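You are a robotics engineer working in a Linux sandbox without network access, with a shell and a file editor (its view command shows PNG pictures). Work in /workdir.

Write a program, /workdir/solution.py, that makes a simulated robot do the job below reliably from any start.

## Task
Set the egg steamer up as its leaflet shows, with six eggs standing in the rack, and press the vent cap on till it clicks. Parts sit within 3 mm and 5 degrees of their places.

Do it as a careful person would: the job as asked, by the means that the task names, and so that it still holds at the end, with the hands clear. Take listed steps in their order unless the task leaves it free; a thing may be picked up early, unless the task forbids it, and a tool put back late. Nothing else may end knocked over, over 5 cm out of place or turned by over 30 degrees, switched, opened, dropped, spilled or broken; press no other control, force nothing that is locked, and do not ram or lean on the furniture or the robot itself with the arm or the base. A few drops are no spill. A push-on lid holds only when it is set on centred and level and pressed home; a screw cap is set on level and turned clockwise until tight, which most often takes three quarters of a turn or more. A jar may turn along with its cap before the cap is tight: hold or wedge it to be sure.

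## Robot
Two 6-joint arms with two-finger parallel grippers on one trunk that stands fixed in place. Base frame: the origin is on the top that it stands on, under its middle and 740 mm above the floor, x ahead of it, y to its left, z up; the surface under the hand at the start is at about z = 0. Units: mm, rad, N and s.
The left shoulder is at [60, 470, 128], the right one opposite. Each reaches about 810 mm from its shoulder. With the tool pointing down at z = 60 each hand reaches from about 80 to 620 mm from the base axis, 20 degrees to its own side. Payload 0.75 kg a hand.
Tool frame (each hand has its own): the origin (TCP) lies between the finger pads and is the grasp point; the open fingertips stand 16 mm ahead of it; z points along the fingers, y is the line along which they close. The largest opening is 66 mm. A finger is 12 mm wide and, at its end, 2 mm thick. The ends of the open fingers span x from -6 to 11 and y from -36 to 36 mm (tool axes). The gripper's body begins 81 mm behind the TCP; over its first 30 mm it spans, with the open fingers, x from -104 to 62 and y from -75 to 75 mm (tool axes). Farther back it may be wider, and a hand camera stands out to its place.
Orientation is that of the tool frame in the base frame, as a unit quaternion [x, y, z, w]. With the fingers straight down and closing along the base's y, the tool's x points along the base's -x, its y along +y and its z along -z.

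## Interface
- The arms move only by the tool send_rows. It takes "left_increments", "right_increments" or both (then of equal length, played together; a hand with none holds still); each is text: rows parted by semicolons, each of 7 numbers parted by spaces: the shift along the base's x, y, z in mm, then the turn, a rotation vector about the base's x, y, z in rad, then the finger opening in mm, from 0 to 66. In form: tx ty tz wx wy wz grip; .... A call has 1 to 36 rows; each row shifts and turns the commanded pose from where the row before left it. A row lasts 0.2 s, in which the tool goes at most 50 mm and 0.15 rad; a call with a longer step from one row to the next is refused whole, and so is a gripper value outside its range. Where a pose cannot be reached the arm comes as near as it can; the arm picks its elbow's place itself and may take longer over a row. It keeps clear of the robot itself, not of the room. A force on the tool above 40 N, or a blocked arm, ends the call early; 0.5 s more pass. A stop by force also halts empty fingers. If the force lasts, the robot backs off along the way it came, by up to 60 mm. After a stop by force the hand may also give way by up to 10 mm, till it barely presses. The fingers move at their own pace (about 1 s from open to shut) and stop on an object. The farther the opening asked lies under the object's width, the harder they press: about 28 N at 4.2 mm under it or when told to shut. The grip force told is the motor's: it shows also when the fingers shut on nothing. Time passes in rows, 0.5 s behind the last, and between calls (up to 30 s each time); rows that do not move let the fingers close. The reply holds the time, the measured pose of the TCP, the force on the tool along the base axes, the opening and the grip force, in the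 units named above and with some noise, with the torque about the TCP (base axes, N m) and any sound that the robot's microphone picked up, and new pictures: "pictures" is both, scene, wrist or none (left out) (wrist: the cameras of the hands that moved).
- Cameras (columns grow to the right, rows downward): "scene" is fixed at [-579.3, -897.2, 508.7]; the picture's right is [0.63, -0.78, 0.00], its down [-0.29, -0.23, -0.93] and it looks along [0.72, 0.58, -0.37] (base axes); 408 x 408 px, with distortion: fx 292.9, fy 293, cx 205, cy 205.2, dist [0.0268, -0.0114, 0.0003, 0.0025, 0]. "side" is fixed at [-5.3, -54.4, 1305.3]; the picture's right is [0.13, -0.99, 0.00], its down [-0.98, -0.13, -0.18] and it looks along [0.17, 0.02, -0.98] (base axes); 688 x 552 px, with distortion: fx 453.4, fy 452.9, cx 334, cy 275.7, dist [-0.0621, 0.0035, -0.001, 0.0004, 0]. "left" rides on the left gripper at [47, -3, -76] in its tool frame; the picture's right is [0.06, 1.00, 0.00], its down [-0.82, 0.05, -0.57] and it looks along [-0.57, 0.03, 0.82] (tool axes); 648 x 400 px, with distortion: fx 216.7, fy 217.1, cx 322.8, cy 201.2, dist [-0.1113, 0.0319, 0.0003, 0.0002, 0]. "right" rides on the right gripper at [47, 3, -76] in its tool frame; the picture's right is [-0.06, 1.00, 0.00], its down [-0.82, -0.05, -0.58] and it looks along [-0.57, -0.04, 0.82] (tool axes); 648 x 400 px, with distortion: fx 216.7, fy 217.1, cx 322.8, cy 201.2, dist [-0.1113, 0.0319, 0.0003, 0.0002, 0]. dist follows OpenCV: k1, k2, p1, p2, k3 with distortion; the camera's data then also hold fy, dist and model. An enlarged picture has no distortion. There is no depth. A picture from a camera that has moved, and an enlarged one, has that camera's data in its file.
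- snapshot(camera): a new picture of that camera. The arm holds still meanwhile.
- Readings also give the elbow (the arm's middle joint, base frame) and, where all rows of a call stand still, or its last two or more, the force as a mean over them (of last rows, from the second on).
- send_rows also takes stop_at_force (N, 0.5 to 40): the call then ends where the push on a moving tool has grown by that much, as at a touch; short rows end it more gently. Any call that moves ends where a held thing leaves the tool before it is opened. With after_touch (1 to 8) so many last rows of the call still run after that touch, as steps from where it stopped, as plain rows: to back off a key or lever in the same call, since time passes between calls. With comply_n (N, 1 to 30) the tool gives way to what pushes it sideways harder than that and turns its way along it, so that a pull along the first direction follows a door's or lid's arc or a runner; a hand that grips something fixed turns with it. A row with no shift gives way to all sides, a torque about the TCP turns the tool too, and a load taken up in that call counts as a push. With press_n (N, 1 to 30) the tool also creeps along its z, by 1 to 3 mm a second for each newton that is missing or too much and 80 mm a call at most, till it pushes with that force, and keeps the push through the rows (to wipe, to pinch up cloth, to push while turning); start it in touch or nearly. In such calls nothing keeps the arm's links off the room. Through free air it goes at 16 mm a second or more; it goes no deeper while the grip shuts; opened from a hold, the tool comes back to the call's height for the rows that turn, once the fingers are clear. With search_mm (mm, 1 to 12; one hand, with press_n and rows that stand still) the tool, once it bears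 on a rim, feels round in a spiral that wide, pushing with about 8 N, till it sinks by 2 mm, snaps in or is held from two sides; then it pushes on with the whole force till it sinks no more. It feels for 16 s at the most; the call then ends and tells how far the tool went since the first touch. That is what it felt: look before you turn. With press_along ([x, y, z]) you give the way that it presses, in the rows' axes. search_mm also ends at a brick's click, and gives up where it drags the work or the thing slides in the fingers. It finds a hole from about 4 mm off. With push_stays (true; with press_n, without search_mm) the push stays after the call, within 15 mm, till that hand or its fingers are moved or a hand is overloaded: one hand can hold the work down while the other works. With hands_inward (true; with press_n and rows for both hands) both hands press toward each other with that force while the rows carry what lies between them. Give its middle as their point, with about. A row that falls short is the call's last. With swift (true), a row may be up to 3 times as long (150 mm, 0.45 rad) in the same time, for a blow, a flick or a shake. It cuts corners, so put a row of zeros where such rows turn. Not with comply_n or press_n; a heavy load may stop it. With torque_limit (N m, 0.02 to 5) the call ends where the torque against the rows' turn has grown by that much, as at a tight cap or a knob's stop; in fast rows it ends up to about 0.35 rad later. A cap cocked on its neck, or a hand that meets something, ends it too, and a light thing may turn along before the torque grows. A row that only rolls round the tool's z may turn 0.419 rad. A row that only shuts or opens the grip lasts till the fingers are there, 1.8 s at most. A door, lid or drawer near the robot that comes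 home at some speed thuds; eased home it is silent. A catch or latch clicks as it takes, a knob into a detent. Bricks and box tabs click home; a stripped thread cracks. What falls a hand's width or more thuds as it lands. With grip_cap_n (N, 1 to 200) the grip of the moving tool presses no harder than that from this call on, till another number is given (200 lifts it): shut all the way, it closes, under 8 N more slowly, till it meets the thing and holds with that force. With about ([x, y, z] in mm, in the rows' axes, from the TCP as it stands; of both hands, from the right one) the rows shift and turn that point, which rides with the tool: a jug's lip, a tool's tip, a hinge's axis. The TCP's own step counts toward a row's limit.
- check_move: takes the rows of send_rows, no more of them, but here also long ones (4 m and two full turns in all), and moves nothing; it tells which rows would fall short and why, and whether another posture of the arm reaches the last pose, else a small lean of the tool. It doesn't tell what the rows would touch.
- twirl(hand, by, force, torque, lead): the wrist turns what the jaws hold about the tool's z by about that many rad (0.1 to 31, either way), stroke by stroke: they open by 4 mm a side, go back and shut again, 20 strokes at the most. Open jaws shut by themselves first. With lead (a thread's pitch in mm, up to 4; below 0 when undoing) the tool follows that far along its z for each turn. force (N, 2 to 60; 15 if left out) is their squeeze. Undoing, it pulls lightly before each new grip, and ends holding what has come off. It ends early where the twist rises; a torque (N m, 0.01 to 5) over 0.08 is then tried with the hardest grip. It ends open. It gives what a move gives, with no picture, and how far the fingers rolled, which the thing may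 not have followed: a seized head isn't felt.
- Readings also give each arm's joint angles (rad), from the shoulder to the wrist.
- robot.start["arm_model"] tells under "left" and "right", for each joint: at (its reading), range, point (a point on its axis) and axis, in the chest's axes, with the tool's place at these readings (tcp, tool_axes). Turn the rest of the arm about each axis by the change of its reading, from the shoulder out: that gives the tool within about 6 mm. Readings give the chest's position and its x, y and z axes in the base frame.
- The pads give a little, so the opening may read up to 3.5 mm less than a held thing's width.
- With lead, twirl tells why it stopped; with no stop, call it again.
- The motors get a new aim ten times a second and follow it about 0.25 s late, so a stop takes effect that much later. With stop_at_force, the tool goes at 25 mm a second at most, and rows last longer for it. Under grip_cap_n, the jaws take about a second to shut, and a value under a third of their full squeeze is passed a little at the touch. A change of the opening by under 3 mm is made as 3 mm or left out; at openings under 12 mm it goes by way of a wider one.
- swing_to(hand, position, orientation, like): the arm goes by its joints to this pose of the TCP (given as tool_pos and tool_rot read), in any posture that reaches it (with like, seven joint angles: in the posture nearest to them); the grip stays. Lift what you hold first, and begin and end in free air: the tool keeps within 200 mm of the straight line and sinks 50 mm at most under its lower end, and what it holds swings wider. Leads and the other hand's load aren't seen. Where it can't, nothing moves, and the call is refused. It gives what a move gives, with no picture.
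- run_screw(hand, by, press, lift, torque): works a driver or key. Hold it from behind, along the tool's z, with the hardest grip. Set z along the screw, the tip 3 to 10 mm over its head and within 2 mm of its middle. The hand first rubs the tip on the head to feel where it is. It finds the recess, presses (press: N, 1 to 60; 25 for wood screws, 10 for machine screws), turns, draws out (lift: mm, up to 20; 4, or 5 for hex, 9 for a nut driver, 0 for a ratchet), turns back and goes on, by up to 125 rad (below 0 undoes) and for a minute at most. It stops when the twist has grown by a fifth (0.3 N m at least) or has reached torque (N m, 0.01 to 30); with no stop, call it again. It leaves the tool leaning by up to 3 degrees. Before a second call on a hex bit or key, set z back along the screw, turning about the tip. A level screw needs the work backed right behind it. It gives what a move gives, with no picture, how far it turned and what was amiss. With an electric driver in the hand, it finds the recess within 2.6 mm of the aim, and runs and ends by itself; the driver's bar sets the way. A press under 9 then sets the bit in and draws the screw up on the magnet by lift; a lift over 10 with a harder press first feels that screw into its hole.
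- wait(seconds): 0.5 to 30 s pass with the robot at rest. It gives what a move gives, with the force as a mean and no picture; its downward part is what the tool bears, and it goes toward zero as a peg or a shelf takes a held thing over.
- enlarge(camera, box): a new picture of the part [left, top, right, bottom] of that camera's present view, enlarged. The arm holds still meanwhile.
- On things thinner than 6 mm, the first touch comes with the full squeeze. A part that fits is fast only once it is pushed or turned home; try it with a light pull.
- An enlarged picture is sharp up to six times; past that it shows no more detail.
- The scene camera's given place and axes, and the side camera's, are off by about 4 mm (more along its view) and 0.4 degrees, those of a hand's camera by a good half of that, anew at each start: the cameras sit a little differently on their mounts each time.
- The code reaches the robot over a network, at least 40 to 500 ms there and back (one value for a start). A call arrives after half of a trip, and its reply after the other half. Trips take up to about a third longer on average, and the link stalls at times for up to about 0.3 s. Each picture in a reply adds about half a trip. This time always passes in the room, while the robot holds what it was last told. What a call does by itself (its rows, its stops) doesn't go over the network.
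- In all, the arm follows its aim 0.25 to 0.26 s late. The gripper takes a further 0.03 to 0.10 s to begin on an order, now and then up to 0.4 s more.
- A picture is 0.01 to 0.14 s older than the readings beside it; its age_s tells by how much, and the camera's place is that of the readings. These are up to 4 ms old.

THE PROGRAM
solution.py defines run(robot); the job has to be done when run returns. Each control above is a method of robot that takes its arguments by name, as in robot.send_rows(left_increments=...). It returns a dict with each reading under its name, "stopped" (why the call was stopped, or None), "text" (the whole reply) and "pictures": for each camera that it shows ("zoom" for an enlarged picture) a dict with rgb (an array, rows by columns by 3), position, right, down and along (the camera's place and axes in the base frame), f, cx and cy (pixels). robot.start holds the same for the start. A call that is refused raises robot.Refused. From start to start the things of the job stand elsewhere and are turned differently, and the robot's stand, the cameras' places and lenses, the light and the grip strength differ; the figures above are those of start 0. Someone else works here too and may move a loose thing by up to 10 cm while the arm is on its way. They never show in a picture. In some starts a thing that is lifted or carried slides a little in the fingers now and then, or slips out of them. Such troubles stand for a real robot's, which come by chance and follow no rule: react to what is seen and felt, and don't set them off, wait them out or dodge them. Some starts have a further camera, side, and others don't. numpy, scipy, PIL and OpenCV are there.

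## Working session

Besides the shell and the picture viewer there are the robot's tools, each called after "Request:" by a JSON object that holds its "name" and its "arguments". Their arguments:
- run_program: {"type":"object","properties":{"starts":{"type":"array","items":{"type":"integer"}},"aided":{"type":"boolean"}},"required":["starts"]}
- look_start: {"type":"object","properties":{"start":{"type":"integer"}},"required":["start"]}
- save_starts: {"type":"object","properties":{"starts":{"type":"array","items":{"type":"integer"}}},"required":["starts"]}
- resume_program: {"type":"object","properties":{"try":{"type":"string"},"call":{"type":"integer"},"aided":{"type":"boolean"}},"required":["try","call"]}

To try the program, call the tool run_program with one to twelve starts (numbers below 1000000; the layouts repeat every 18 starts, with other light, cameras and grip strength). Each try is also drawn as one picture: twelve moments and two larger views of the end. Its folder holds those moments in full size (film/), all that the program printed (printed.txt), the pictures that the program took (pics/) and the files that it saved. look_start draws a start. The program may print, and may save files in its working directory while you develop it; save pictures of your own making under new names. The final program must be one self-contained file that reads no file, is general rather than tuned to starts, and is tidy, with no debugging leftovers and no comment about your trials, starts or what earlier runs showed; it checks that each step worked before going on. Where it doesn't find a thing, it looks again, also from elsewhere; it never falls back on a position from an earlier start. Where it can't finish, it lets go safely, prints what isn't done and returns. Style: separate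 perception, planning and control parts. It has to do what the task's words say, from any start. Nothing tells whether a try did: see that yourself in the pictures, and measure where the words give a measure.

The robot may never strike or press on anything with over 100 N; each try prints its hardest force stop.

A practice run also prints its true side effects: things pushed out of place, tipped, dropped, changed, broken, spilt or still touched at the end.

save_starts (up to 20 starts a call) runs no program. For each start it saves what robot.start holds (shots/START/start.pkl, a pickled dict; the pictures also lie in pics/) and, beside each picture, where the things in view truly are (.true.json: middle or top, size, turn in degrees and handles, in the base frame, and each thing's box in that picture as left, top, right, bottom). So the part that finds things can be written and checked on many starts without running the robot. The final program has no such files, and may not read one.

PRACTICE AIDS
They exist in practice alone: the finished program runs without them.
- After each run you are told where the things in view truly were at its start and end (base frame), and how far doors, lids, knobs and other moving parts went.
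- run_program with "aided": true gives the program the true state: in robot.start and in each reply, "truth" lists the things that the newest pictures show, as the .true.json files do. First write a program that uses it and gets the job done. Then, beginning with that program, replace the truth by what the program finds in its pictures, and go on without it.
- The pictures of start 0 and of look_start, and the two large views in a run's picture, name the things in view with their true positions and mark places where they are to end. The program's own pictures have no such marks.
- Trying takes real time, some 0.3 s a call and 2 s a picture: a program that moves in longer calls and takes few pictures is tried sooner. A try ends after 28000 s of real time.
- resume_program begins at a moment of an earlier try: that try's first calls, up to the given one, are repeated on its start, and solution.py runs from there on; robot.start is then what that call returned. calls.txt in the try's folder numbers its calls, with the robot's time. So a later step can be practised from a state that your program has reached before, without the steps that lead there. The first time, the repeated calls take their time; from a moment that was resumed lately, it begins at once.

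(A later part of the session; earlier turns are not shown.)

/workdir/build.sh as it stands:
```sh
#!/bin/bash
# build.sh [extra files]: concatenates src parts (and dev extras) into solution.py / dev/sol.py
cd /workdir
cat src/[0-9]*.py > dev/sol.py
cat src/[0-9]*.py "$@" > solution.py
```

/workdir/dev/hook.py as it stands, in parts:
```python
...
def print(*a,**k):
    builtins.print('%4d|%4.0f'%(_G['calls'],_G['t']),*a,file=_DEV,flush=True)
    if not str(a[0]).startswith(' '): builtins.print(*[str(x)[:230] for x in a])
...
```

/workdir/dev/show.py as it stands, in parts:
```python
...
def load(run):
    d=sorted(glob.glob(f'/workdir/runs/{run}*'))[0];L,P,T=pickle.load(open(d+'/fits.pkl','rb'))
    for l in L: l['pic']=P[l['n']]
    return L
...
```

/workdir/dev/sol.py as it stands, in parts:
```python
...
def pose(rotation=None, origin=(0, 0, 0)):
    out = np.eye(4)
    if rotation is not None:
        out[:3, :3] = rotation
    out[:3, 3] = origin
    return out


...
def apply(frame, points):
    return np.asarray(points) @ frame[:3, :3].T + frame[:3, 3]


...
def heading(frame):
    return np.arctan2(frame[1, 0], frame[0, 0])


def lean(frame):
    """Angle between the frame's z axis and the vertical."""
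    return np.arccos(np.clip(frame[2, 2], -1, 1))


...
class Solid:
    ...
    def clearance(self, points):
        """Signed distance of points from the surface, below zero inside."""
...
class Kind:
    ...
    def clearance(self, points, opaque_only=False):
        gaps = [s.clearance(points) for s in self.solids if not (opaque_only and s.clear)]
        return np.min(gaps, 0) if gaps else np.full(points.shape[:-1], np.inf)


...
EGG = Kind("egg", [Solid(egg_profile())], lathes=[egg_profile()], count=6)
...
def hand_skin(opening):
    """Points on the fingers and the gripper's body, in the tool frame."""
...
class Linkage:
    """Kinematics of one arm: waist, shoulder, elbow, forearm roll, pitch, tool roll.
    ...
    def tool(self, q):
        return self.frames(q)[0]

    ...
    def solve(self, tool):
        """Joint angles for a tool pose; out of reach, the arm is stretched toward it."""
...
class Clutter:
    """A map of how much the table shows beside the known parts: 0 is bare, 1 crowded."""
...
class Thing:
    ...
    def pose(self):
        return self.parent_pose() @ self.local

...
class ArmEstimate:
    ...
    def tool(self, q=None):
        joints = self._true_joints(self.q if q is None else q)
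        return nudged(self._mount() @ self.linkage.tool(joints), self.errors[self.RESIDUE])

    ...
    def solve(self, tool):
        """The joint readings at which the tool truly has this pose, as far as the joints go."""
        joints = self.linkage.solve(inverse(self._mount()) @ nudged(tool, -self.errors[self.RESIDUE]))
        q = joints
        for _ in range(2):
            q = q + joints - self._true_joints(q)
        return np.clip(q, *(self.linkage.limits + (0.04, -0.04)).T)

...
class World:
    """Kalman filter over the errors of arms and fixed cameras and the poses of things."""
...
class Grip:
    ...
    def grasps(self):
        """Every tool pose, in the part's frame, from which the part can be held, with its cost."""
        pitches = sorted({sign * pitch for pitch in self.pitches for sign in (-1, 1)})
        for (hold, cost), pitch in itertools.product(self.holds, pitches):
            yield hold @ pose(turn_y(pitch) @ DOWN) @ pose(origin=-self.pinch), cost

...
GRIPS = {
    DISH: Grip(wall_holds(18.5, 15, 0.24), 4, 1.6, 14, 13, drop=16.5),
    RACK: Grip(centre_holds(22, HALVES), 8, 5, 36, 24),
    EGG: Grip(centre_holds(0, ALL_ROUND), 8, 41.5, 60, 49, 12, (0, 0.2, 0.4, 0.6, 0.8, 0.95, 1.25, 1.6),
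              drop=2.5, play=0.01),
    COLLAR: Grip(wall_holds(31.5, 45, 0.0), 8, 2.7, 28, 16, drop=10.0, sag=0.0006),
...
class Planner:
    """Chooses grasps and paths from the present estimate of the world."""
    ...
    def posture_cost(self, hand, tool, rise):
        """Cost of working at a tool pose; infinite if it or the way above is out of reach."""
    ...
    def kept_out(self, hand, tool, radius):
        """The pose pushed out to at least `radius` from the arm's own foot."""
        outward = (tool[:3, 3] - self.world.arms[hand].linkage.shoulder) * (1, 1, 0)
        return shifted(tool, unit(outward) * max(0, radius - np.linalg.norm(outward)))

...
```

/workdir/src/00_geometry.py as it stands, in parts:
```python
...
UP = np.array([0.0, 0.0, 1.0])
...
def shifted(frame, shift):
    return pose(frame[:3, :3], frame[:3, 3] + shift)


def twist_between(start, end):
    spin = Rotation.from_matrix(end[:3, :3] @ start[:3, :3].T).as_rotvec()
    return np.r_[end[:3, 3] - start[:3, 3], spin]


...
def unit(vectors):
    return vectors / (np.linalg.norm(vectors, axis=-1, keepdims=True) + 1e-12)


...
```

```bash
cd /workdir && cat > tmp/s2.py <<'E'
import pickle,re,sys,collections
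sys.path.insert(0,'dev')
from sol import *
np.set_printoptions(suppress=True,precision=2,linewidth=200)
out=pickle.load(open('runs/028_start13/self.pkl','rb'))
start=pickle.load(open('shots/13/start.pkl','rb'))
L={h:Linkage(start,h) for h in ('left','right')}
rows=[]
for h,qs,t in out:
    if t.startswith('REF'): continue
    m=re.search(r"\(row (\d+): ([^;]*); short by ([\d.]+) mm and ([\d.]+)",t)
    n=13 if not m else int(m[1])-1
    for i in range(8,n+1): rows.append((h,qs[i],0,0))
    if m and 'body' in m[2]: rows.append((h,qs[n+1],1,float(m[3]),n+1))
pickle.dump(rows,open('tmp/self_rows2.pkl','wb'))
B=Planner.ARM_FOOT
res=[]
for r in rows:
    h,q,bad=r[:3];T=L[h].tool(q);S=L[h].shoulder*(1,1,0)
    P=apply(T,hand_skin(60))
    g=Planner.clearance(P,[(B,pose(origin=S))]);g2=Planner.clearance(P,[(Planner.MAST,pose())])
    ax=np.array([T[:3,3]-s*T[:3,2] for s in (0,50,100,150,200)])
    d=np.hypot(*(ax-S)[:,:2].T)
    if bad or min(g,g2)<10: res.append((bad,g,g2,h,T[:3,3].round(),np.pi-lean(T),d.round(),q,r[3:]))
for x in sorted(res,key=lambda x:(-x[0],-min(x[1],x[2])))[:150]: print(x[0],'%.0f %.0f'%x[1:3],*x[3:5],'%.2f'%x[5],*x[6:])
E
python tmp/s2.py | awk 'NR<=70 || NR%4==0'
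```

```text
1 20 20 left [-50. 159. 230.] 0.24 [330. 342. 354. 366. 378.] [-1.9   0.26  1.31 -0.02  1.81 -0.01] (49.0, 7)
1 20 16 left [  0. 106. 244.] 0.14 [369. 370. 371. 372. 373.] [-1.8   0.24  1.27  0.13  1.65  0.41] (19.0, 6)
1 8 20 left [195. 416.  60.] 0.82 [146. 150. 163. 182. 206.] [-1.17  0.07  2.41  0.56  1.35  0.06] (22.0, 13)
1 6 20 right [ 194. -431.   25.] 0.58 [140. 166. 193. 220. 247.] [ 0.39  0.2   2.27 -0.08  1.24 -0.42] (9.0, 13)
1 4 20 left [190. 420.  60.] 0.45 [139. 146. 156. 168. 182.] [ 0.11 -0.16  2.42 -0.35  1.22  2.78] (18.0, 13)
1 1 20 left [196. 464.  25.] 0.82 [136. 162. 191. 223. 255.] [ 0.41  0.33  2.26 -0.31  1.33  2.61] (14.0, 13)
1 -5 20 right [ 192. -482.   25.] 0.61 [133. 152. 174. 197. 222.] [ 0.32  0.14  2.36 -0.29  1.2   2.87] (18.0, 13)
1 -8 20 left [195. 400.  25.] 0.22 [152. 142. 132. 123. 113.] [-0.31 -0.4   2.66 -0.2   0.71 -0.2 ] (14.0, 13)
1 -11 20 left [ 98. 356.  60.] 0.39 [120. 129. 140. 152. 165.] [-0.82 -0.25  2.46 -0.27  1.23 -2.24] (4.0, 13)
1 20 -11 left [ 50.  98. 143.] 0.26 [372. 385. 397. 410. 422.] [-1.59  0.44  1.36 -0.01  1.6   1.22] (24.0, 10)
1 -12 20 right [ 126. -350.   25.] 0.92 [137. 138. 151. 172. 199.] [ 0.15  0.27  2.47  0.62  1.23 -2.64] (45.0, 13)
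1 -13 20 right [  24. -300.   25.] 0.29 [173. 161. 149. 137. 126.] [ 2.   -0.32  2.63 -0.33  0.63 -1.38] (25.0, 13)
1 20 -14 left [ 44.  34. 230.] 0.25 [436. 427. 418. 409. 400.] [-1.69  0.33  1.22  0.18  1.42  1.07] (16.0, 7)
1 -14 20 left [173. 389.  25.] 0.23 [139. 143. 148. 153. 159.] [-0.91 -0.18  2.53  0.24  0.94  1.37] (37.0, 13)
1 -14 20 left [188. 457.  25.] 0.10 [129. 134. 139. 144. 149.] [-0.15 -0.24  2.55  0.04  0.94 -0.93] (35.0, 13)
1 20 -16 right [ 17. -83.  90.] 0.07 [390. 392. 395. 398. 400.] [ 1.7   0.42  1.56 -0.05  1.22  0.08] (14.0, 11)
1 -18 20 left [ 98. 349.  60.] 0.02 [127. 127. 126. 126. 125.] [-1.29 -0.48  2.53  0.02  1.08  0.37] (11.0, 13)
1 20 -18 left [-11.  68. 261.] 0.18 [408. 401. 394. 387. 381.] [-1.8   0.27  1.18  0.12  1.55  1.39] (54.0, 5)
1 20 -18 left [ 29.   7. 233.] 0.14 [464. 465. 467. 469. 470.] [-1.69  0.61  0.79  0.14  1.78  1.76] (35.0, 6)
1 20 -18 right [-19.  39. 230.] 0.85 [516. 520. 527. 537. 549.] [ 2.    1.    0.34 -0.88  1.99 -2.72] (128.0, 7)
1 20 -18 left [ 49.  73. 234.] 0.51 [398. 409. 421. 434. 448.] [-1.8   0.51  1.02  0.43  1.91  0.85] (22.0, 5)
1 20 -18 left [ 85. -31.  25.] 0.51 [502. 478. 453. 429. 405.] [-1.5   0.58  1.65 -0.11  0.41 -0.11] (36.0, 13)
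1 20 -18 right [ 82.  25. 230.] 0.90 [495. 487. 482. 481. 482.] [ 1.85  0.64  0.99 -0.9   1.59  2.1 ] (35.0, 7)
1 20 -19 right [-15.  17. 230.] 0.20 [493. 483. 474. 464. 455.] [1.7  0.54 0.91 0.05 1.5  2.49] (28.0, 7)
1 20 -19 right [-15. -10. 230.] 0.19 [466. 475. 484. 493. 502.] [ 1.76  0.77  0.54 -0.07  2.01 -2.42] (34.0, 7)
1 20 -19 right [ -1.  16. 202.] 0.87 [490. 475. 461. 451. 444.] [1.38 0.52 1.27 0.89 1.32 1.28] (18.0, 8)
1 20 -19 left [ 70.  24. 210.] 0.95 [446. 424. 404. 387. 375.] [-1.91  0.3   1.59  1.01  1.17 -1.07] (3.0, 11)
1 20 -20 left [ 30.  36. 230.] 0.30 [435. 449. 464. 479. 493.] [-1.63  0.71  0.65 -0.02  2.08  1.69] (17.0, 7)
1 20 -20 right [-13.  18. 230.] 0.07 [493. 490. 487. 485. 482.] [ 1.71  0.66  0.71  0.03  1.72 -0.38] (33.0, 7)
1 20 -20 left [ 33. -23. 230.] 0.77 [493. 460. 428. 395. 363.] [-1.75  0.22  1.53  0.46  0.72  0.96] (43.0, 7)
1 20 -20 left [ 28.  38. 245.] 0.32 [434. 438. 443. 449. 455.] [-1.78  0.54  0.88  0.31  1.84  1.24] (34.0, 4)
1 20 -20 left [ 66. -14. 235.] 0.74 [484. 464. 445. 428. 414.] [-1.82  0.39  1.28  0.72  1.22  2.13] (51.0, 6)
1 20 -20 left [ 34.  30. 264.] 0.24 [441. 435. 430. 424. 419.] [-1.73  0.42  0.98  0.22  1.64  1.09] (20.0, 4)
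1 20 -20 left [-38.  83. 235.] 0.37 [399. 416. 433. 450. 466.] [-1.76  0.58  0.86 -0.14  2.04 -0.99] (51.0, 5)
1 20 -20 left [  2. -26. 230.] 0.09 [499. 497. 495. 493. 491.] [-1.66  0.71  0.63 -0.08  1.76  2.14] (31.0, 7)
1 20 -20 left [112.  30. 226.] 0.59 [443. 449. 456. 465. 475.] [-1.69  0.61  0.92  0.56  1.83  1.69] (7.0, 5)
1 20 -20 left [  7.  49. 220.] 0.53 [424. 442. 460. 480. 499.] [-1.84  0.72  0.74  0.36  2.09 -0.99] (37.0, 4)
1 20 -20 left [ 26.  32. 257.] 0.02 [439. 440. 441. 442. 443.] [-1.65  0.51  0.86  0.01  1.79  1.14] (8.0, 4)
1 -20 20 left [204. 339.  77.] 0.87 [195. 163. 135. 113. 101.] [-1.62 -0.4   2.72  1.08  1.02 -2.54] (6.0, 12)
1 20 -20 left [ 65.  13. 126.] 0.13 [457. 460. 464. 468. 472.] [-1.61  0.62  1.14  0.1   1.47  0.04] (13.0, 10)
1 -20 20 left [ 92. 299.  60.] 0.43 [174. 153. 132. 112.  91.] [-1.47 -0.61  2.66  0.12  0.68 -2.32] (9.0, 13)
1 20 -20 left [ 45. 109. 225.] 0.80 [361. 385. 411. 438. 467.] [-1.85  0.58  1.06  0.53  2.13 -1.53] (20.0, 6)
1 20 -20 left [ 48.  42. 249.] 0.59 [428. 425. 423. 423. 426.] [-1.86  0.42  1.12  0.59  1.66 -0.65] (7.0, 4)
1 20 -20 left [ 25. -35. 144.] 0.12 [506. 502. 497. 492. 487.] [-1.61  0.66  1.   -0.07  1.39  2.94] (27.0, 10)
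1 20 -20 left [115. -48. 161.] 0.41 [521. 511. 501. 491. 483.] [-1.61  0.65  1.02  0.39  1.32  1.84] (10.0, 9)
1 20 -20 right [ 46.  37. 138.] 0.24 [508. 498. 488. 478. 469.] [ 1.65  0.6   1.13 -0.15  1.22  1.1 ] (4.0, 12)
1 20 -21 left [ 20. -27. 144.] 0.14 [498. 493. 487. 481. 476.] [-1.62  0.62  1.07 -0.08  1.34  1.18] (12.0, 10)
1 20 -21 left [-15. -31. 230.] 0.61 [507. 484. 461. 440. 419.] [-1.88  0.4   1.22  0.46  1.11 -1.24] (41.0, 7)
1 20 -21 left [ 50. -15. 230.] 0.69 [486. 496. 509. 523. 539.] [-1.82  0.95  0.36  0.7   2.11 -2.65] (30.0, 7)
1 20 -21 left [ -7.  72. 246.] 0.23 [403. 410. 416. 423. 430.] [-1.83  0.45  1.    0.19  1.83  1.31] (61.0, 5)
1 20 -21 right [ 16. -52. 230.] 0.30 [421. 435. 450. 465. 480.] [ 1.68  0.64  0.77 -0.01  2.03 -1.27] (33.0, 7)
1 20 -21 right [  8. -28. 202.] 0.69 [445. 444. 446. 449. 455.] [1.41 0.54 1.14 0.67 1.62 0.95] (5.0, 8)
1 20 -21 right [ -6. -46. 162.] 0.63 [429. 427. 427. 429. 433.] [ 1.45  0.48  1.34  0.62  1.46 -1.77] (28.0, 9)
1 20 -21 right [101.  11. 175.] 0.82 [482. 463. 445. 430. 418.] [ 1.78  0.45  1.44 -0.88  1.14 -2.43] (3.0, 10)
1 -22 20 left [145. 544.  60.] 0.26 [112. 110. 109. 110. 113.] [ 1.19 -0.52  2.58 -0.28  1.16 -2.95] (15.0, 13)
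1 -24 20 left [126. 582.  60.] 0.01 [130. 130. 130. 131. 131.] [ 1.05 -0.45  2.52 -0.01  1.08  2.23] (14.0, 13)
1 -24 20 left [ 48. 352.  60.] 0.22 [119. 122. 126. 131. 137.] [-1.98 -0.41  2.52  0.2   1.16  1.66] (33.0, 13)
1 -26 20 right [ 170. -493.   60.] 0.20 [113. 119. 125. 132. 139.] [-0.44 -0.4   2.51  0.14  1.18 -2.28] (49.0, 13)
1 -29 20 right [  67. -600.   60.] 0.09 [130. 130. 131. 131. 132.] [-1.39 -0.44  2.52 -0.1   1.08 -1.45] (30.0, 13)
1 -29 20 left [ 55. 604.  25.] 0.22 [134. 145. 156. 167. 178.] [ 1.6  -0.11  2.47  0.    1.01  2.77] (6.0, 13)
1 -30 20 right [  44. -347.   60.] 0.03 [124. 124. 123. 122. 121.] [ 1.66 -0.5   2.54  0.03  1.08 -1.88] (39.0, 13)
1 -32 20 left [107. 367.  60.] 0.02 [114. 113. 113. 113. 113.] [-1.18 -0.54  2.56  0.02  1.12 -2.22] (31.0, 13)
1 -33 20 right [ 142. -377.   25.] 0.54 [124. 125. 131. 142. 157.] [ 1.56 -0.09  2.57 -0.48  1.07  2.7 ] (52.0, 13)
1 -33 20 right [  82. -632.   54.] 0.58 [163. 145. 129. 118. 113.] [-2.16 -0.41  2.65  0.71  0.98 -2.03] (16.0, 12)
1 -36 20 left [124. 347.  25.] 0.12 [139. 134. 128. 123. 118.] [-1.02 -0.39  2.64 -0.07  0.79  1.38] (39.0, 13)
1 -36 20 right [  76. -347.   25.] 0.15 [124. 116. 109. 102.  94.] [ 1.52 -0.52  2.7  -0.06  0.82  0.3 ] (23.0, 13)
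1 -39 20 right [ 162. -391.  120.] 0.70 [129.  98.  67.  40.  28.] [-0.79 -1.1   2.65  0.7   1.65  2.64] (24.0, 13)
1 -40 20 left [ 57. 342.  60.] 0.21 [128. 122. 116. 111. 106.] [-1.28 -0.56  2.59 -0.23  1.05 -1.61] (32.0, 13)
1 -41 20 right [ 171. -437.   60.] 0.22 [116. 108. 101.  95.  89.] [ 0.63 -0.66  2.62 -0.22  1.09  0.41] (18.0, 13)
1 -42 20 left [196. 559.  60.] 0.56 [162. 137. 113.  90.  69.] [ 1.07 -0.72  2.74 -0.57  0.8  -2.  ] (28.0, 13)
1 -44 20 left [ 55. 356.  93.] 0.52 [114.  91.  70.  52.  43.] [-0.57 -0.99  2.66 -0.52  1.41 -2.14] (15.0, 12)
0 20 10 right [  29. -142.  143.] 0.79 [330. 343. 359. 378. 399.] [ 1.32  0.42  1.57  0.6   1.68 -0.82] (0,)
0 20 9 left [ 84. 109. 201.] 0.23 [362. 372. 383. 393. 404.] [-1.55  0.35  1.29  0.09  1.72  2.19] (0,)
0 8 20 right [ 160. -538.  120.] 0.47 [121. 143. 166. 188. 211.] [-0.61 -0.2   2.21  0.01  1.59 -0.7 ] (0,)
0 20 8 right [ 34. -76. 200.] 0.41 [394. 386. 378. 371. 365.] [ 1.44  0.23  1.49  0.41  1.33 -2.38] (0,)
0 20 8 right [ 34. -76. 215.] 0.41 [395. 386. 378. 371. 365.] [ 1.44  0.22  1.45  0.4   1.37 -2.36] (0,)
0 20 7 right [  29. -139.  172.] 0.79 [333. 346. 362. 381. 402.] [ 1.32  0.4   1.51  0.61  1.76 -0.77] (0,)
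0 20 7 right [ -7. -92. 200.] 0.18 [384. 376. 368. 361. 353.] [ 1.69  0.18  1.5   0.11  1.31 -0.59] (0,)
0 6 20 left [ 97. 272.  91.] 0.43 [201. 181. 160. 140. 119.] [-1.46 -0.54  2.51  0.11  0.75 -2.3 ] (0,)
0 20 6 right [  28. -139.  201.] 0.79 [333. 346. 362. 381. 402.] [ 1.33  0.37  1.44  0.61  1.84 -0.71] (0,)
0 6 20 left [215. 316.  98.] 0.83 [218. 188. 162. 140. 126.] [-1.5  -0.39  2.6   1.04  0.98 -2.36] (0,)
0 5 20 left [117. 581. 120.] 0.51 [124. 149. 173. 198. 222.] [ 1.04 -0.15  2.19  0.03  1.61 -1.18] (0,)
0 20 3 left [ 77. 145.  87.] 0.39 [326. 344. 362. 380. 398.] [-1.46  0.44  1.59 -0.09  1.49  1.31] (0,)
0 3 20 left [115. 651. 133.] 0.59 [189. 167. 148. 130. 117.] [ 0.7  -0.59  2.44  0.6   1.13 -2.2 ] (0,)
0 2 20 left [ 93. 599. 120.] 0.16 [134. 141. 148. 156. 163.] [ 1.24 -0.41  2.29  0.05  1.41 -2.23] (0,)
0 20 -0 right [ 156. -149.  225.] 0.96 [335. 346. 361. 381. 403.] [ 1.69  0.38  1.44 -0.78  1.9  -1.01] (0,)
0 20 -0 right [ 156. -149.  220.] 0.96 [335. 346. 362. 381. 403.] [ 1.69  0.38  1.45 -0.77  1.89 -1.  ] (0,)
0 -1 20 left [ 17. 285. 120.] 0.50 [190. 175. 163. 153. 147.] [-1.28 -0.45  2.39 -0.54  1.16 -2.17] (0,)
0 -2 20 right [  83. -599.  120.] 0.03 [131. 130. 130. 129. 128.] [-1.35 -0.57  2.36 -0.03  1.33  0.81] (0,)
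0 -3 20 left [223. 417. 120.] 0.90 [172. 148. 133. 127. 134.] [ 0.74 -0.39  2.55 -0.85  1.43  1.53] (0,)
```

```bash
cd /workdir && cat > dev/x_self2.py <<'E'

import pickle,re
def run(robot):
    W=World(robot.start);P=Planner(W,Clutter());out=[]
    h='left';L=W.arms[h].linkage;T0=L.start_tool
    frame=pose(origin=(82,345,26));first=True
    for grasp,c in GRIPS[EGG].grasps():
        T=frame@grasp
        pc=P.posture_cost(h,T,40)
        if not np.isfinite(pc) or apply(T,hand_skin(60))[:,2].min()<1: continue
        q=L.solve(T)
        up=P.kept_out(h,shifted(T,170*UP),330)
        qs=list(np.linspace(L.solve(T0),L.solve(up),8))
        inward=unit((L.shoulder-T[:3,3])*(1,1,0))
        Ts=[L.tool(x) for x in qs]+[shifted(T,(120*UP-30*inward)),shifted(T,60*UP),shifted(T,40*UP),shifted(T,20*UP),T,shifted(T,5*inward),shifted(T,10*inward),shifted(T,15*inward)]
        res=[]
        for op in (60,):
            rows=';'.join('%.2f %.2f %.2f %.4f %.4f %.4f %d'%(*twist_between(a,b),op) for a,b in zip(Ts,Ts[1:]))
            try:
                r=robot.check_move(**{h+'_increments':rows})
                if first and 'short' in r['text']: print({k:v for k,v in r.items()});first=False
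                res.append(r['text'])
            except robot.Refused as e: res.append('REF '+str(e))
        out.append((T,q,pc,P.clearance(apply(T,hand_skin(60)),P.fixtures),res))
    pickle.dump(out,open('self2.pkl','wb'));print(len(out))
E
./build.sh dev/x_self2.py
```

```text
(no output)
```

Request:
{"name": "run_program", "arguments": {"starts": [4], "aided": true}}

```text
start 4: the program ran to its end; ended at 36 s after 203 calls; force stops 0; side effects: none; picture: runs/030_start4/film.png
truly, at the start (base frame, mm): steamer base middle [243.0, 3.0, 26.0], turned -163.0 degrees; water dish middle [85.0, 216.0, 10.0], turned 172.0 degrees; egg rack middle [427.0, 234.0, 17.0], turned -98.0 degrees; clear collar middle [197.0, -274.0, 30.0], turned -137.0 degrees; upper tier middle [443.0, -261.0, 18.0], turned -89.0 degrees; omelette cup middle [281.0, -518.0, 13.0], turned -56.0 degrees; omelette cup middle [572.0, -479.0, 13.0], turned 95.0 degrees; steamer lid middle [455.0, 0.0, 32.0], turned -90.0 degrees; white egg middle [290.0, 285.0, 28.0], turned -38.0 degrees; white egg middle [332.0, 443.0, 36.0], turned -1.0 degrees; white egg middle [493.0, 402.0, 28.0], turned -167.0 degrees; white egg middle [273.0, 386.0, 36.0], turned -1.0 degrees; white egg middle [82.0, 345.0, 28.0], turned -14.0 degrees; white egg middle [391.0, 385.0, 36.0], turned -1.0 degrees; vent cap middle [407.0, -423.0, 8.0], turned -126.0 degrees; wooden egg stand middle [332.0, 414.0, 11.0], turned -1.0 degrees
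truly, at the end (base frame, mm): steamer base middle [243.0, 3.0, 26.0], turned -163.0 degrees; water dish middle [85.0, 216.0, 10.0], turned 172.0 degrees; egg rack middle [427.0, 234.0, 17.0], turned -98.0 degrees; clear collar middle [197.0, -274.0, 30.0], turned -137.0 degrees; upper tier middle [443.0, -261.0, 18.0], turned -89.0 degrees; omelette cup middle [281.0, -518.0, 13.0], turned -56.0 degrees; omelette cup middle [572.0, -479.0, 13.0], turned 95.0 degrees; steamer lid middle [455.0, 0.0, 32.0], turned -90.0 degrees; white egg middle [290.0, 285.0, 28.0], turned -38.0 degrees; white egg middle [332.0, 443.0, 36.0], turned -1.0 degrees; white egg middle [493.0, 402.0, 28.0], turned -167.0 degrees; white egg middle [273.0, 386.0, 36.0], turned -1.0 degrees; white egg middle [82.0, 345.0, 28.0], turned -14.0 degrees; white egg middle [391.0, 385.0, 36.0], turned -1.0 degrees; vent cap middle [407.0, -423.0, 8.0], turned -126.0 degrees; wooden egg stand middle [332.0, 414.0, 11.0], turned -1.0 degrees
's body; short by 6.0 mm and 0.0 rad; no clear posture reaches the last pose from here)", 'left hand would fall short': "row 9, 10, 11, 12, 13, 14, 15 (row 9: the arm would meet the robot's body; short by 6.0 mm and 0.0 rad; no clear posture reaches the last pose from here)", 'truth': [{'name': 'steamer base', 'centre': [243.0, 3.0, 26.0], 'size': [214.0, 158.0, 51.0], 'yaw': -163.0, 'tilt': 0, 'foot_top_z': [0.0, 51.0]}, {'name': 'water dish', 'centre': [85.0, 216.0, 10.0], 'size': [169.0, 109.0, 19.0], 'yaw': 172.0, 'tilt': 0, 'foot_top_z': [0.0, 19.0]}, {'name': 'egg rack', 'centre': [427.0, 234.0, 17.0], 'size': [186.0, 126.0, 34.0], 'yaw': -98.0, 'tilt': 0, 'foot_top_z': [0.0, 34.0]}, {'name': 'clear collar', 'centre': [197.0, -274.0, 30.0], 'size': [199.0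, 139.0, 60.0], 'yaw': -137.0, 'tilt': 0, 'foot_top_z': [0.0, 60.0]}, {'name': 'upper tier', 'centre': [443.0, -261.0, 18.0], 'size': [203.0, 143.0, 35.0], 'yaw': -89.0, 'tilt': 0, 'foot_top_z': [0.0, 35.0]}, {'name': 'omelette cup', 'centre': [281.0, -518.0, 13.0], 'size': [56.0, 56.0, 26.0], 'yaw': -56.0, 'tilt': 0, 'foot_top_z': [0.0, 26.0]}, {'name': 'omelette cup', 'centre': [572.0, -479.0, 13.0], 'size': [56.0, 56.0, 26.0], 'yaw': 95.0, 'tilt': 0, 'foot_top_z': [0.0, 26.0]}, {'name': 'steamer lid', 'centre': [455.0, 0.0, 32.0], 'size': [194.0, 134.0, 63.0], 'yaw': -90.0, 'tilt': 0, 'foot_top_z': [0.0, 63.0]}, {'name': 'white egg', 'centre': [290.0, 285.0, 28.0], 'size': [43.0, 43.0, 56.0], 'yaw': -38.0, 'tilt': 0, 'foot_top_z': [0.0, 56.0]}, {'name': 'white egg', 'centre': [332.0, 443.0, 36.0], 'size': [43.0, 43.0, 56.0], 'yaw': -1.0, 'tilt': 0, 'foot_top_z': [8.0, 64.0]}, {'name': 'white egg', 'centre': [493.0, 402.0, 28.0], 'size': [43.0, 43.0, 56.0], 'yaw': -167.0, 'tilt': 0, 'foot_top_z': [0.0, 56.0]}, {'name': 'white egg', 'centre': [273.0, 386.0, 36.0], 'size': [43.0, 43.0, 56.0], 'yaw': -1.0, 'tilt': 0, 'foot_top_z': [8.0, 64.0]}, {'name': 'white egg', 'centre': [82.0, 345.0, 28.0], 'size': [43.0, 43.0, 56.0], 'yaw': -14.0, 'tilt': 0, 'foot_top_z': [0.0, 56.0]}, {'name': 'white egg', 'centre': [391.0, 385.0, 36.0], 'size': [43.0, 43.0, 56.0], 'yaw': -1.0, 'tilt': 0, 'foot_top_z': [8.0, 64.0]}, {'name': 'vent cap', 'centre': [407.0, -423.0, 8.0], 'size': [30.0, 30.0, 16.0], 'yaw': -126.0, 'tilt': 0, 'foot_top_z': [0.0, 16.0]}, {'name': 'wooden egg stand', 'centre': [332.0, 414.0, 11.0], 'size': [184.0, 120.0, 22.0], 'yaw': -1.0, 'tilt': 0, 'foot_top_z': [0.0, 22.0]}], 'pictures': {}}
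203
```

```bash
cd /workdir && cat > tmp/s3.py <<'E'
import pickle,re,sys,collections
sys.path.insert(0,'dev')
from sol import *
np.set_printoptions(suppress=True,precision=2,linewidth=200)
out=pickle.load(open('runs/030_start4/self2.pkl','rb'))
R=[]
for T,q,pc,g,res in out:
    t=res[0];m=re.search(r"row ([\d, ]+) \(row (\d+): ([^;]*); short by ([\d.]+)",t)
    f=int(m[2]) if m else 99
    R.append((-f,pc,g,np.pi-lean(T),np.degrees(np.arctan2(-T[1,2],-T[0,2])),np.degrees(heading(T)),m and (m[1][:14],m[3][-12:],m[4])))
print(collections.Counter(r[0] for r in R))
for r in sorted(R)[:75]: print('first %d pc %.1f gap %.0f tilt %.2f lean-to %.0f x-head %.0f %s'%r)
E
python tmp/s3.py
```

```text
Counter({-9: 133, -10: 47, -11: 7, -14: 6, -7: 4, -12: 3, -15: 2, -99: 1})
first -99 pc 4.8 gap 10 tilt 0.40 lean-to -75 x-head 105 None
first -15 pc 2.2 gap 0 tilt 0.20 lean-to -75 x-head 105 ('15', "robot's body", '4.0')
first -15 pc 8.4 gap 11 tilt 0.60 lean-to -75 x-head 105 ('15', "robot's body", '3.0')
first -14 pc 2.2 gap -0 tilt 0.20 lean-to -90 x-head 90 ('14, 15', "robot's body", '7.0')
first -14 pc 4.8 gap 9 tilt 0.40 lean-to -90 x-head 90 ('14, 15', "robot's body", '3.0')
first -14 pc 4.8 gap 6 tilt 0.40 lean-to -60 x-head 120 ('14, 15', "robot's body", '7.0')
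first -14 pc 6.9 gap -8 tilt 0.40 lean-to -60 x-head -60 ('14, 15', "robot's body", '7.0')
first -14 pc 8.4 gap 9 tilt 0.60 lean-to -90 x-head 90 ('14, 15', "robot's body", '4.0')
first -14 pc 8.4 gap 6 tilt 0.60 lean-to -60 x-head 120 ('14, 15', "robot's body", '7.0')
first -12 pc 0.4 gap -17 tilt 0.00 lean-to 105 x-head 105 ('12, 13, 14, 15', "robot's body", '4.0')
first -12 pc 0.4 gap -17 tilt 0.00 lean-to 90 x-head 90 ('12, 13, 14, 15', "robot's body", '19.0')
first -12 pc 2.9 gap -36 tilt 0.20 lean-to 105 x-head 105 ('12, 13, 14, 15', "robot's body", '20.0')
first -11 pc 0.4 gap -15 tilt 0.00 lean-to 120 x-head 120 ('11, 12, 13, 14', "robot's body", '20.0')
first -11 pc 1.0 gap -41 tilt 0.00 lean-to -60 x-head -60 ('11, 12, 13, 14', "robot's body", '20.0')
first -11 pc 2.0 gap -41 tilt 0.00 lean-to -90 x-head -90 ('11, 12, 13, 14', "robot's body", '17.0')
first -11 pc 2.2 gap 0 tilt 0.20 lean-to -60 x-head 120 ('11, 12, 13, 14', "robot's body", '12.0')
first -11 pc 2.9 gap -36 tilt 0.20 lean-to 90 x-head 90 ('11, 12, 13, 14', "robot's body", '18.0')
first -11 pc 3.7 gap -25 tilt 0.20 lean-to -60 x-head -60 ('11, 12, 13, 14', "robot's body", '8.0')
first -11 pc 6.2 gap -46 tilt 0.40 lean-to 105 x-head 105 ('11, 12, 13, 14', "robot's body", '13.0')
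first -10 pc 0.5 gap -13 tilt 0.00 lean-to 75 x-head 75 ('10, 11, 12, 13', "robot's body", '22.0')
first -10 pc 0.5 gap -7 tilt 0.00 lean-to 135 x-head 135 ('10, 11, 12, 13', "robot's body", '19.0')
first -10 pc 0.5 gap -21 tilt 0.00 lean-to 150 x-head 150 ('10, 11, 12, 13', "robot's body", '20.0')
first -10 pc 0.7 gap -26 tilt 0.00 lean-to -30 x-head -30 ('10, 11, 12, 13', "robot's body", '20.0')
first -10 pc 0.8 gap -36 tilt 0.00 lean-to -45 x-head -45 ('10, 11, 12, 13', "robot's body", '17.0')
first -10 pc 0.9 gap -41 tilt 0.00 lean-to -105 x-head -105 ('10, 11, 12, 13', "robot's body", '18.0')
first -10 pc 2.2 gap 1 tilt 0.20 lean-to -105 x-head 75 ('10, 11, 12, 13', "robot's body", '22.0')
first -10 pc 2.2 gap 4 tilt 0.20 lean-to -45 x-head 135 ('10, 11, 12, 13', "robot's body", '18.0')
first -10 pc 2.3 gap -4 tilt 0.20 lean-to -30 x-head 150 ('10, 11, 12, 13', "robot's body", '20.0')
first -10 pc 2.6 gap -12 tilt 0.20 lean-to -30 x-head -30 ('10, 11, 12, 13', "robot's body", '19.0')
first -10 pc 2.8 gap -36 tilt 0.20 lean-to 150 x-head 150 ('10, 11, 12, 13', "robot's body", '22.0')
first -10 pc 2.8 gap -22 tilt 0.20 lean-to -45 x-head -45 ('10, 11, 12, 13', "robot's body", '17.0')
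first -10 pc 2.8 gap -25 tilt 0.20 lean-to 135 x-head 135 ('10, 11, 12, 13', "robot's body", '17.0')
first -10 pc 2.9 gap -27 tilt 0.20 lean-to 75 x-head 75 ('10, 11, 12, 13', "robot's body", '18.0')
first -10 pc 2.9 gap -31 tilt 0.20 lean-to 120 x-head 120 ('10, 11, 12, 13', "robot's body", '4.0')
first -10 pc 2.9 gap -42 tilt 0.20 lean-to 150 x-head -30 ('10, 11, 12, 13', "robot's body", '20.0')
first -10 pc 3.1 gap -36 tilt 0.20 lean-to 135 x-head -45 ('10, 11, 12, 13', "robot's body", '14.0')
first -10 pc 3.2 gap -41 tilt 0.20 lean-to 75 x-head -105 ('10, 11, 12, 13', "robot's body", '19.0')
first -10 pc 3.2 gap -43 tilt 0.20 lean-to 120 x-head -60 ('10, 11, 12, 13', "robot's body", '15.0')
first -10 pc 3.3 gap -25 tilt 0.20 lean-to -105 x-head -105 ('10, 11, 12, 13', "robot's body", '22.0')
first -10 pc 4.8 gap 5 tilt 0.40 lean-to -105 x-head 75 ('10, 11, 12, 13', "robot's body", '20.0')
first -10 pc 4.9 gap 3 tilt 0.40 lean-to -45 x-head 135 ('10, 11, 12, 13', "robot's body", '18.0')
first -10 pc 4.9 gap 3 tilt 0.40 lean-to -120 x-head 60 ('10, 11, 12, 13', "robot's body", '23.0')
first -10 pc 4.9 gap 3 tilt 0.40 lean-to -30 x-head 150 ('10, 11, 12, 13', "robot's body", '20.0')
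first -10 pc 5.6 gap -8 tilt 0.40 lean-to -30 x-head -30 ('10, 11, 12, 13', "robot's body", '20.0')
first -10 pc 5.9 gap -40 tilt 0.40 lean-to 150 x-head -30 ('10, 11, 12, 13', "robot's body", '21.0')
first -10 pc 6.0 gap -44 tilt 0.40 lean-to 150 x-head 150 ('10, 11, 12, 13', "robot's body", '22.0')
first -10 pc 6.2 gap -8 tilt 0.40 lean-to -45 x-head -45 ('10, 11, 12, 13', "robot's body", '16.0')
first -10 pc 6.2 gap -36 tilt 0.40 lean-to 75 x-head 75 ('10, 11, 12, 13', "robot's body", '19.0')
first -10 pc 6.3 gap -43 tilt 0.40 lean-to 90 x-head 90 ('10, 11, 12, 13', "robot's body", '6.0')
first -10 pc 6.3 gap -42 tilt 0.40 lean-to 120 x-head 120 ('10, 11, 12, 13', "robot's body", '7.0')
first -10 pc 6.4 gap -46 tilt 0.40 lean-to 75 x-head -105 ('10, 11, 12, 13', "robot's body", '19.0')
first -10 pc 6.6 gap -8 tilt 0.40 lean-to -105 x-head -105 ('10, 11, 12, 13', "robot's body", '22.0')
first -10 pc 8.4 gap 5 tilt 0.60 lean-to -105 x-head 75 ('10, 11, 12, 13', "robot's body", '20.0')
first -10 pc 8.4 gap 3 tilt 0.60 lean-to -45 x-head 135 ('10, 11, 12, 13', "robot's body", '17.0')
first -10 pc 8.4 gap 3 tilt 0.60 lean-to -120 x-head 60 ('10, 11, 12, 13', "robot's body", '24.0')
first -10 pc 8.4 gap 3 tilt 0.60 lean-to -30 x-head 150 ('10, 11, 12, 13', "robot's body", '22.0')
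first -10 pc 9.3 gap -44 tilt 0.60 lean-to 165 x-head -15 ('10, 11, 12, 13', "robot's body", '22.0')
first -10 pc 9.7 gap 2 tilt 0.60 lean-to -30 x-head -30 ('10, 11, 12, 13', "robot's body", '21.0')
first -10 pc 10.2 gap 2 tilt 0.60 lean-to -45 x-head -45 ('10, 11, 12, 13', "robot's body", '15.0')
first -10 pc 10.6 gap 5 tilt 0.60 lean-to -105 x-head -105 ('10, 11, 12, 13', "robot's body", '20.0')
first -10 pc 12.8 gap 4 tilt 0.80 lean-to -105 x-head 75 ('10, 11, 12, 13', "robot's body", '19.0')
first -10 pc 12.8 gap 3 tilt 0.80 lean-to -45 x-head 135 ('10, 11, 12, 13', "robot's body", '18.0')
first -10 pc 12.8 gap 3 tilt 0.80 lean-to -30 x-head 150 ('10, 11, 12, 13', "robot's body", '22.0')
first -10 pc 14.6 gap 3 tilt 0.80 lean-to -30 x-head -30 ('10, 11, 12, 13', "robot's body", '21.0')
first -10 pc 14.9 gap 3 tilt 0.80 lean-to -45 x-head -45 ('10, 11, 12, 13', "robot's body", '15.0')
first -10 pc 18.6 gap 3 tilt 0.95 lean-to -30 x-head -30 ('10, 11, 12, 13', "robot's body", '21.0')
first -9 pc 0.5 gap -9 tilt 0.00 lean-to 60 x-head 60 ('9, 10, 11, 12,', "robot's body", '6.0')
first -9 pc 0.5 gap -26 tilt 0.00 lean-to 45 x-head 45 ('9, 10, 11, 12,', "robot's body", '4.0')
first -9 pc 0.5 gap -33 tilt 0.00 lean-to 165 x-head 165 ('9, 10, 11, 12,', "robot's body", '7.0')
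first -9 pc 0.5 gap -35 tilt 0.00 lean-to 30 x-head 30 ('9, 10, 11, 12,', "robot's body", '4.0')
first -9 pc 0.6 gap -34 tilt 0.00 lean-to -180 x-head 180 ('9, 10, 11, 12,', "robot's body", '7.0')
first -9 pc 0.6 gap -32 tilt 0.00 lean-to 15 x-head 15 ('9, 10, 11, 12,', "robot's body", '4.0')
first -9 pc 0.6 gap -32 tilt 0.00 lean-to -165 x-head -165 ('9, 10, 11, 12,', "robot's body", '7.0')
first -9 pc 0.6 gap -34 tilt 0.00 lean-to -0 x-head -0 ('9, 10, 11, 12,', "robot's body", '4.0')
first -9 pc 0.7 gap -38 tilt 0.00 lean-to -150 x-head -150 ('9, 10, 11, 12,', "robot's body", '7.0')
```

```bash
cd /workdir && sed -n 1,222p src/10_models.py
```

```text
# =============================================================================
# Models
# =============================================================================

STACK_CORE = (64.0, 34.0)   # all the stacked parts are offsets of this rectangle


def ring(radius, z, core=(0, 0), at=(0, 0), step=3.0):
    """Points and tangents (n x 6) of a level outline, `radius` outside a rectangle."""
    points, normals = [], []
    for quarter, signs in enumerate(((1, 1), (-1, 1), (-1, -1), (1, -1))):
        count = max(4, int(radius * np.pi / 2 / step))
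        angles = (quarter + (np.arange(count) + 0.5) / count) * np.pi / 2
        outward = np.c_[np.cos(angles), np.sin(angles)]
        corner = np.multiply(signs, core)
        points.append(corner + radius * outward)
        normals.append(outward)
        side = turn_z((quarter + 1) * np.pi / 2)[:2, :2]
        along = np.arange(step / 2, 2 * core[quarter % 2], step)
        points.append(corner + radius * side[:, 0] + along[:, None] * side[:, 1])
        normals.append(np.tile(side[:, 0], (len(along), 1)))
    points, normals = np.vstack(points) + at, np.vstack(normals)
    zeros = np.zeros(len(points))
    return np.c_[points, zeros + z, -normals[:, 1], normals[:, 0], zeros]


def rim(radius, z):
    return ring(radius, z, STACK_CORE, step=4.0)


def hollow(edges):
    """The same outline, run the other way round: that of a wall which faces inward."""
    return edges * (1, 1, 1, -1, -1, -1)


def line(start, end, step=1.5):
    """Points and tangents (n x 6) of a straight edge."""
    start, span = np.array(start, float), np.subtract(end, start)
    count = max(2, int(np.linalg.norm(span) / step))
    points = start + (np.arange(count)[:, None] + 0.5) / count * span
    return np.c_[points, np.tile(unit(span), (count, 1))]


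class Solid:
    """A profile of (offset, height) corners swept round a rectangle or an axis."""

    CELL, BORDER = 0.25, 25.0

    def __init__(self, profile, core=(0, 0), holes=(), clear=False):
        self.profile = np.array(profile, float)
        self.core, self.holes, self.clear = core, holes, clear
        self.low = self.profile.min(0) - self.BORDER
        self.high = self.profile.max(0) + self.BORDER
        cells = np.ceil((self.high - self.low) / self.CELL).astype(int) + 1
        inside = np.zeros(cells[::-1], np.uint8)
        corners = np.round((self.profile - self.low) / self.CELL).astype(np.int32)
        cv2.fillPoly(inside, [corners], 1)
        outward, inward = (cv2.distanceTransform(mask, cv2.DIST_L2, 5)
                           for mask in (1 - inside, inside))
        self.field = (outward - inward) * self.CELL

    def clearance(self, points):
        """Signed distance of points from the surface, below zero inside."""
        x = np.abs(points[..., 0]) - self.core[0]
        y = np.abs(points[..., 1]) - self.core[1]
        offset = np.hypot(np.maximum(x, 0), np.maximum(y, 0))
        u = np.clip(offset, self.low[0], self.high[0])
        v = np.clip(points[..., 2], self.low[1], self.high[1])
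        gap = self.field[((v - self.low[1]) / self.CELL + 0.5).astype(int),
                         ((u - self.low[0]) / self.CELL + 0.5).astype(int)]
        gap = gap + np.hypot(offset - u, points[..., 2] - v)
        for hole_x, hole_y, radius in self.holes:
            gap = np.maximum(gap, radius - np.hypot(points[..., 0] - hole_x,
                                                    points[..., 1] - hole_y))
        return gap


def block(radius, bottom, top, **rest):
    return Solid([(-9, bottom), (radius, bottom), (radius, top), (-9, top)], **rest)


def lathe_outline(profile, eye):
    """Silhouette (n x 6) of a turned surface as seen from `eye`."""
    middle = (profile[1:] + profile[:-1]) / 2
    slope = unit(np.diff(profile, axis=0))
    angles = np.linspace(0, 2 * np.pi, 72, endpoint=False)
    outward = np.c_[np.cos(angles), np.sin(angles), np.zeros(len(angles))]
    points = middle[:, None, :1] * outward + middle[:, None, 1:] * UP
    normals = slope[:, None, 1:] * outward - slope[:, None, :1] * UP
    facing = ((eye - points) * normals).sum(-1)
    found = []
    for axis in (0, 1):
        following = np.roll(facing, -1, axis)
        crossing = facing * following < 0
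        if axis == 0:
            crossing[-1] = False
        share = (facing[crossing] / (facing - following)[crossing])[:, None]
        point, normal = (a[crossing] + share * (np.roll(a, -1, axis) - a)[crossing]
                         for a in (points, normals))
        found.append(np.c_[point, unit(np.cross(normal, point - eye))])
    return np.vstack(found)


class Kind:
    """Shape and look of one sort of part, in its own frame with z up.

    `edges` are the top edges of walls, `feet` their lower edges, `lathes` the profiles
    of turned surfaces. A `soft` part is flattened by a grip.
    """

    def __init__(self, name, solids, edges=(), feet=(), lathes=(), count=1, soft=False):
        self.name, self.solids, self.count, self.soft = name, solids, count, soft
        self.edges, self.feet = (np.vstack([np.zeros((0, 6)), *some]) for some in (edges, feet))
        self.lathes = [np.array(profile, float) for profile in lathes]
        self.round = solids[0].core == (0, 0)
        self.skin = np.vstack([ring(max(radius, 1), z, solid.core, step=14)[:, :3]
                               for solid in solids for radius, z in self._corners(solid)])
        self.bottom, self.top = self.skin[:, 2].min(), self.skin[:, 2].max()
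        self.radius = np.hypot(*self.skin[:, :2].T).max()
        self.half_size = self.skin[:, :2].max(0)

    @staticmethod
    def _corners(solid):
        return solid.profile[::max(1, len(solid.profile) // 8)]

    def outline(self, eye):
        """All edges (n x 6) that may show from `eye`, hidden ones included."""
        facing = (np.cross(self.feet[:, 3:], UP) * unit(eye - self.feet[:, :3])).sum(1) > 0.1
        return np.vstack([self.edges, self.feet[facing]] + [lathe_outline(p, eye) for p in self.lathes])

    def clearance(self, points, opaque_only=False):
        gaps = [s.clearance(points) for s in self.solids if not (opaque_only and s.clear)]
        return np.min(gaps, 0) if gaps else np.full(points.shape[:-1], np.inf)


def egg_profile():
    angles = np.linspace(-np.pi / 2, np.pi / 2, 37)
    return np.c_[21.5 * np.cos(angles), np.where(angles < 0, 25.5, 30.5) * np.sin(angles)]


RACK_HOLES = [(x, y) for x in (0, -59, 59) for y in (-29, 29)]
TIER_HOLES = [(-50, 0), (50, 0)]
TIER_VENTS = [(x, y) for x in (-15.8, 15.8) for y in (-45.9, 45.9)]

BASE = Kind(
    "steamer base",
    [Solid([(-9, 0), (43, 0), (43, 47), (40.5, 51), (36.4, 51), (33.75, 46.5), (33.75, 43),
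            (23.9, 43), (22, 40), (22, 20), (-9, 20)], STACK_CORE)],
    [rim(40.55, 51), rim(36.45, 51), rim(23.9, 43), ring(20.3, 20.3, (49.7, 19.7))])
DISH = Kind(
    "water dish",
    [Solid([(-9, 0), (16, 0), (20.5, 19), (18.1, 19), (14.1, 2.8), (-9, 2.8)], STACK_CORE)],
    [rim(20.5, 19), rim(18.1, 19), rim(14.1, 2.8)])
RACK = Kind(
    "egg rack",
    [block(29, 0, 3, core=STACK_CORE, holes=[(x, y, 18.6) for x, y in RACK_HOLES]),
     block(2.5, 3, 34, core=(22.5, 0))],
    [rim(29, 3)] + [ring(18.55, 3, at=hole) for hole in RACK_HOLES],
    [hollow(ring(18.65, -0.2, at=hole)) for hole in RACK_HOLES])
COLLAR = Kind(
    "clear collar",
    [Solid([(30, 0), (33, 0), (33, 60), (30, 60)], STACK_CORE, clear=True),
     Solid([(33, 54), (35.5, 54), (35.5, 60), (33, 60)], STACK_CORE)],
    [rim(35.5, 60), rim(33, 60)], [hollow(rim(33, 54)), rim(35.5, 54)])
TIER = Kind(
    "upper tier",
    [Solid([(-9, 6.7), (27, 6.7), (27, 0), (29, 0), (29, 6.7), (37.5, 6.7), (37.5, 15), (35.7, 15),
            (33.6, 12), (33.6, 9.5), (-9, 9.5)], STACK_CORE,
           holes=[(x, y, 25) for x, y in TIER_HOLES] + [(x, y, 3.8) for x, y in TIER_VENTS]),
     block(2.5, 8, 35, core=(0, 22.5))],
    [rim(37.5, 15)] + [ring(25.3, 9.5, at=hole) for hole in TIER_HOLES]
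    + [ring(3.7, 9.2, at=vent) for vent in TIER_VENTS],
    [hollow(ring(25.05, 6.5, at=hole)) for hole in TIER_HOLES]
    + [hollow(ring(3.8, 6.6, at=vent)) for vent in TIER_VENTS])
LID = Kind(
    "lid",
    [Solid([(30, 0), (33, 0), (33, 24), (18, 38), (-9, 38), (-9, 35), (17, 35), (30, 23)],
           STACK_CORE, clear=True),
     Solid([(-9, 38), (17, 38), (16, 53.7), (8, 53.7), (8, 59), (6, 63), (-9, 63)])],
    [rim(33, 23.8), rim(18, 37.9), ring(15.9, 53.7, step=1.5), ring(3.85, 63, step=1.0)],
    [ring(16.85, 37.8, step=1.5)])
EGG = Kind("egg", [Solid(egg_profile())], lathes=[egg_profile()], count=6)
CUP = Kind(
    "omelette cup",
    [Solid([(-9, 0), (22, 0), (24, 7), (28, 7), (28, 26), (25.2, 26), (22.3, 10), (20, 3), (-9, 3)])],
    [ring(28.05, 26, step=2), ring(25.2, 26, step=2)],
    [ring(28.1, 7.2, step=2), hollow(ring(20.1, 3.5, step=4))], count=2, soft=True)
CAP = Kind(
    "vent cap", [block(15, 0, 16)], [ring(14.2, 16, step=1.5)], [ring(14.9, 1.5, step=1.5)],
    [np.linspace((15, 2), (15, 14), 7)])
PARTS = (BASE, DISH, RACK, EGG, COLLAR, TIER, CUP, LID, CAP)

FINGERTIP = np.array([3.0, 0.0, 16.0])      # midway between the fingertips, in the tool frame


def finger_corners(side, opening, back):
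    """Corners of a finger's section, `back` behind its tip, in the tool frame."""
    inner, outer = 0.07 * back, min(2.15 + 0.39 * back, 27)
    return np.array([(x, side * (opening / 2 + y), FINGERTIP[2] - back)
                     for x in (8.2 + 0.214 * back, -1.7 - 0.302 * back) for y in (inner, outer)])


def finger_edges(opening):
    """The fingertips' silhouette (n x 6) in the hand's own camera."""
    edges = []
    for side in (-1, 1):
        tip, root = (finger_corners(side, opening, back) for back in (0, 35))
        edges += [line(tip[1], root[1]), line(tip[2], root[2]), line(tip[0], tip[2], 0.5)[:-5]]
    return np.vstack(edges)


def finger_hulls(opening):
    """Corners of convex pieces that together cover both fingers."""
    hulls = []
    for side in (-1, 1):
        hulls.append(np.vstack([finger_corners(side, opening, back) for back in (0, 55)]))
        hulls.append(np.array([(x, side * (opening / 2 + y), z) for y in (3, 28)
                               for x, z in ((-20, -39), (20, -39), (28, -48), (31, -56),
                                            (24, -76), (-20, -90))]))
    return hulls
```

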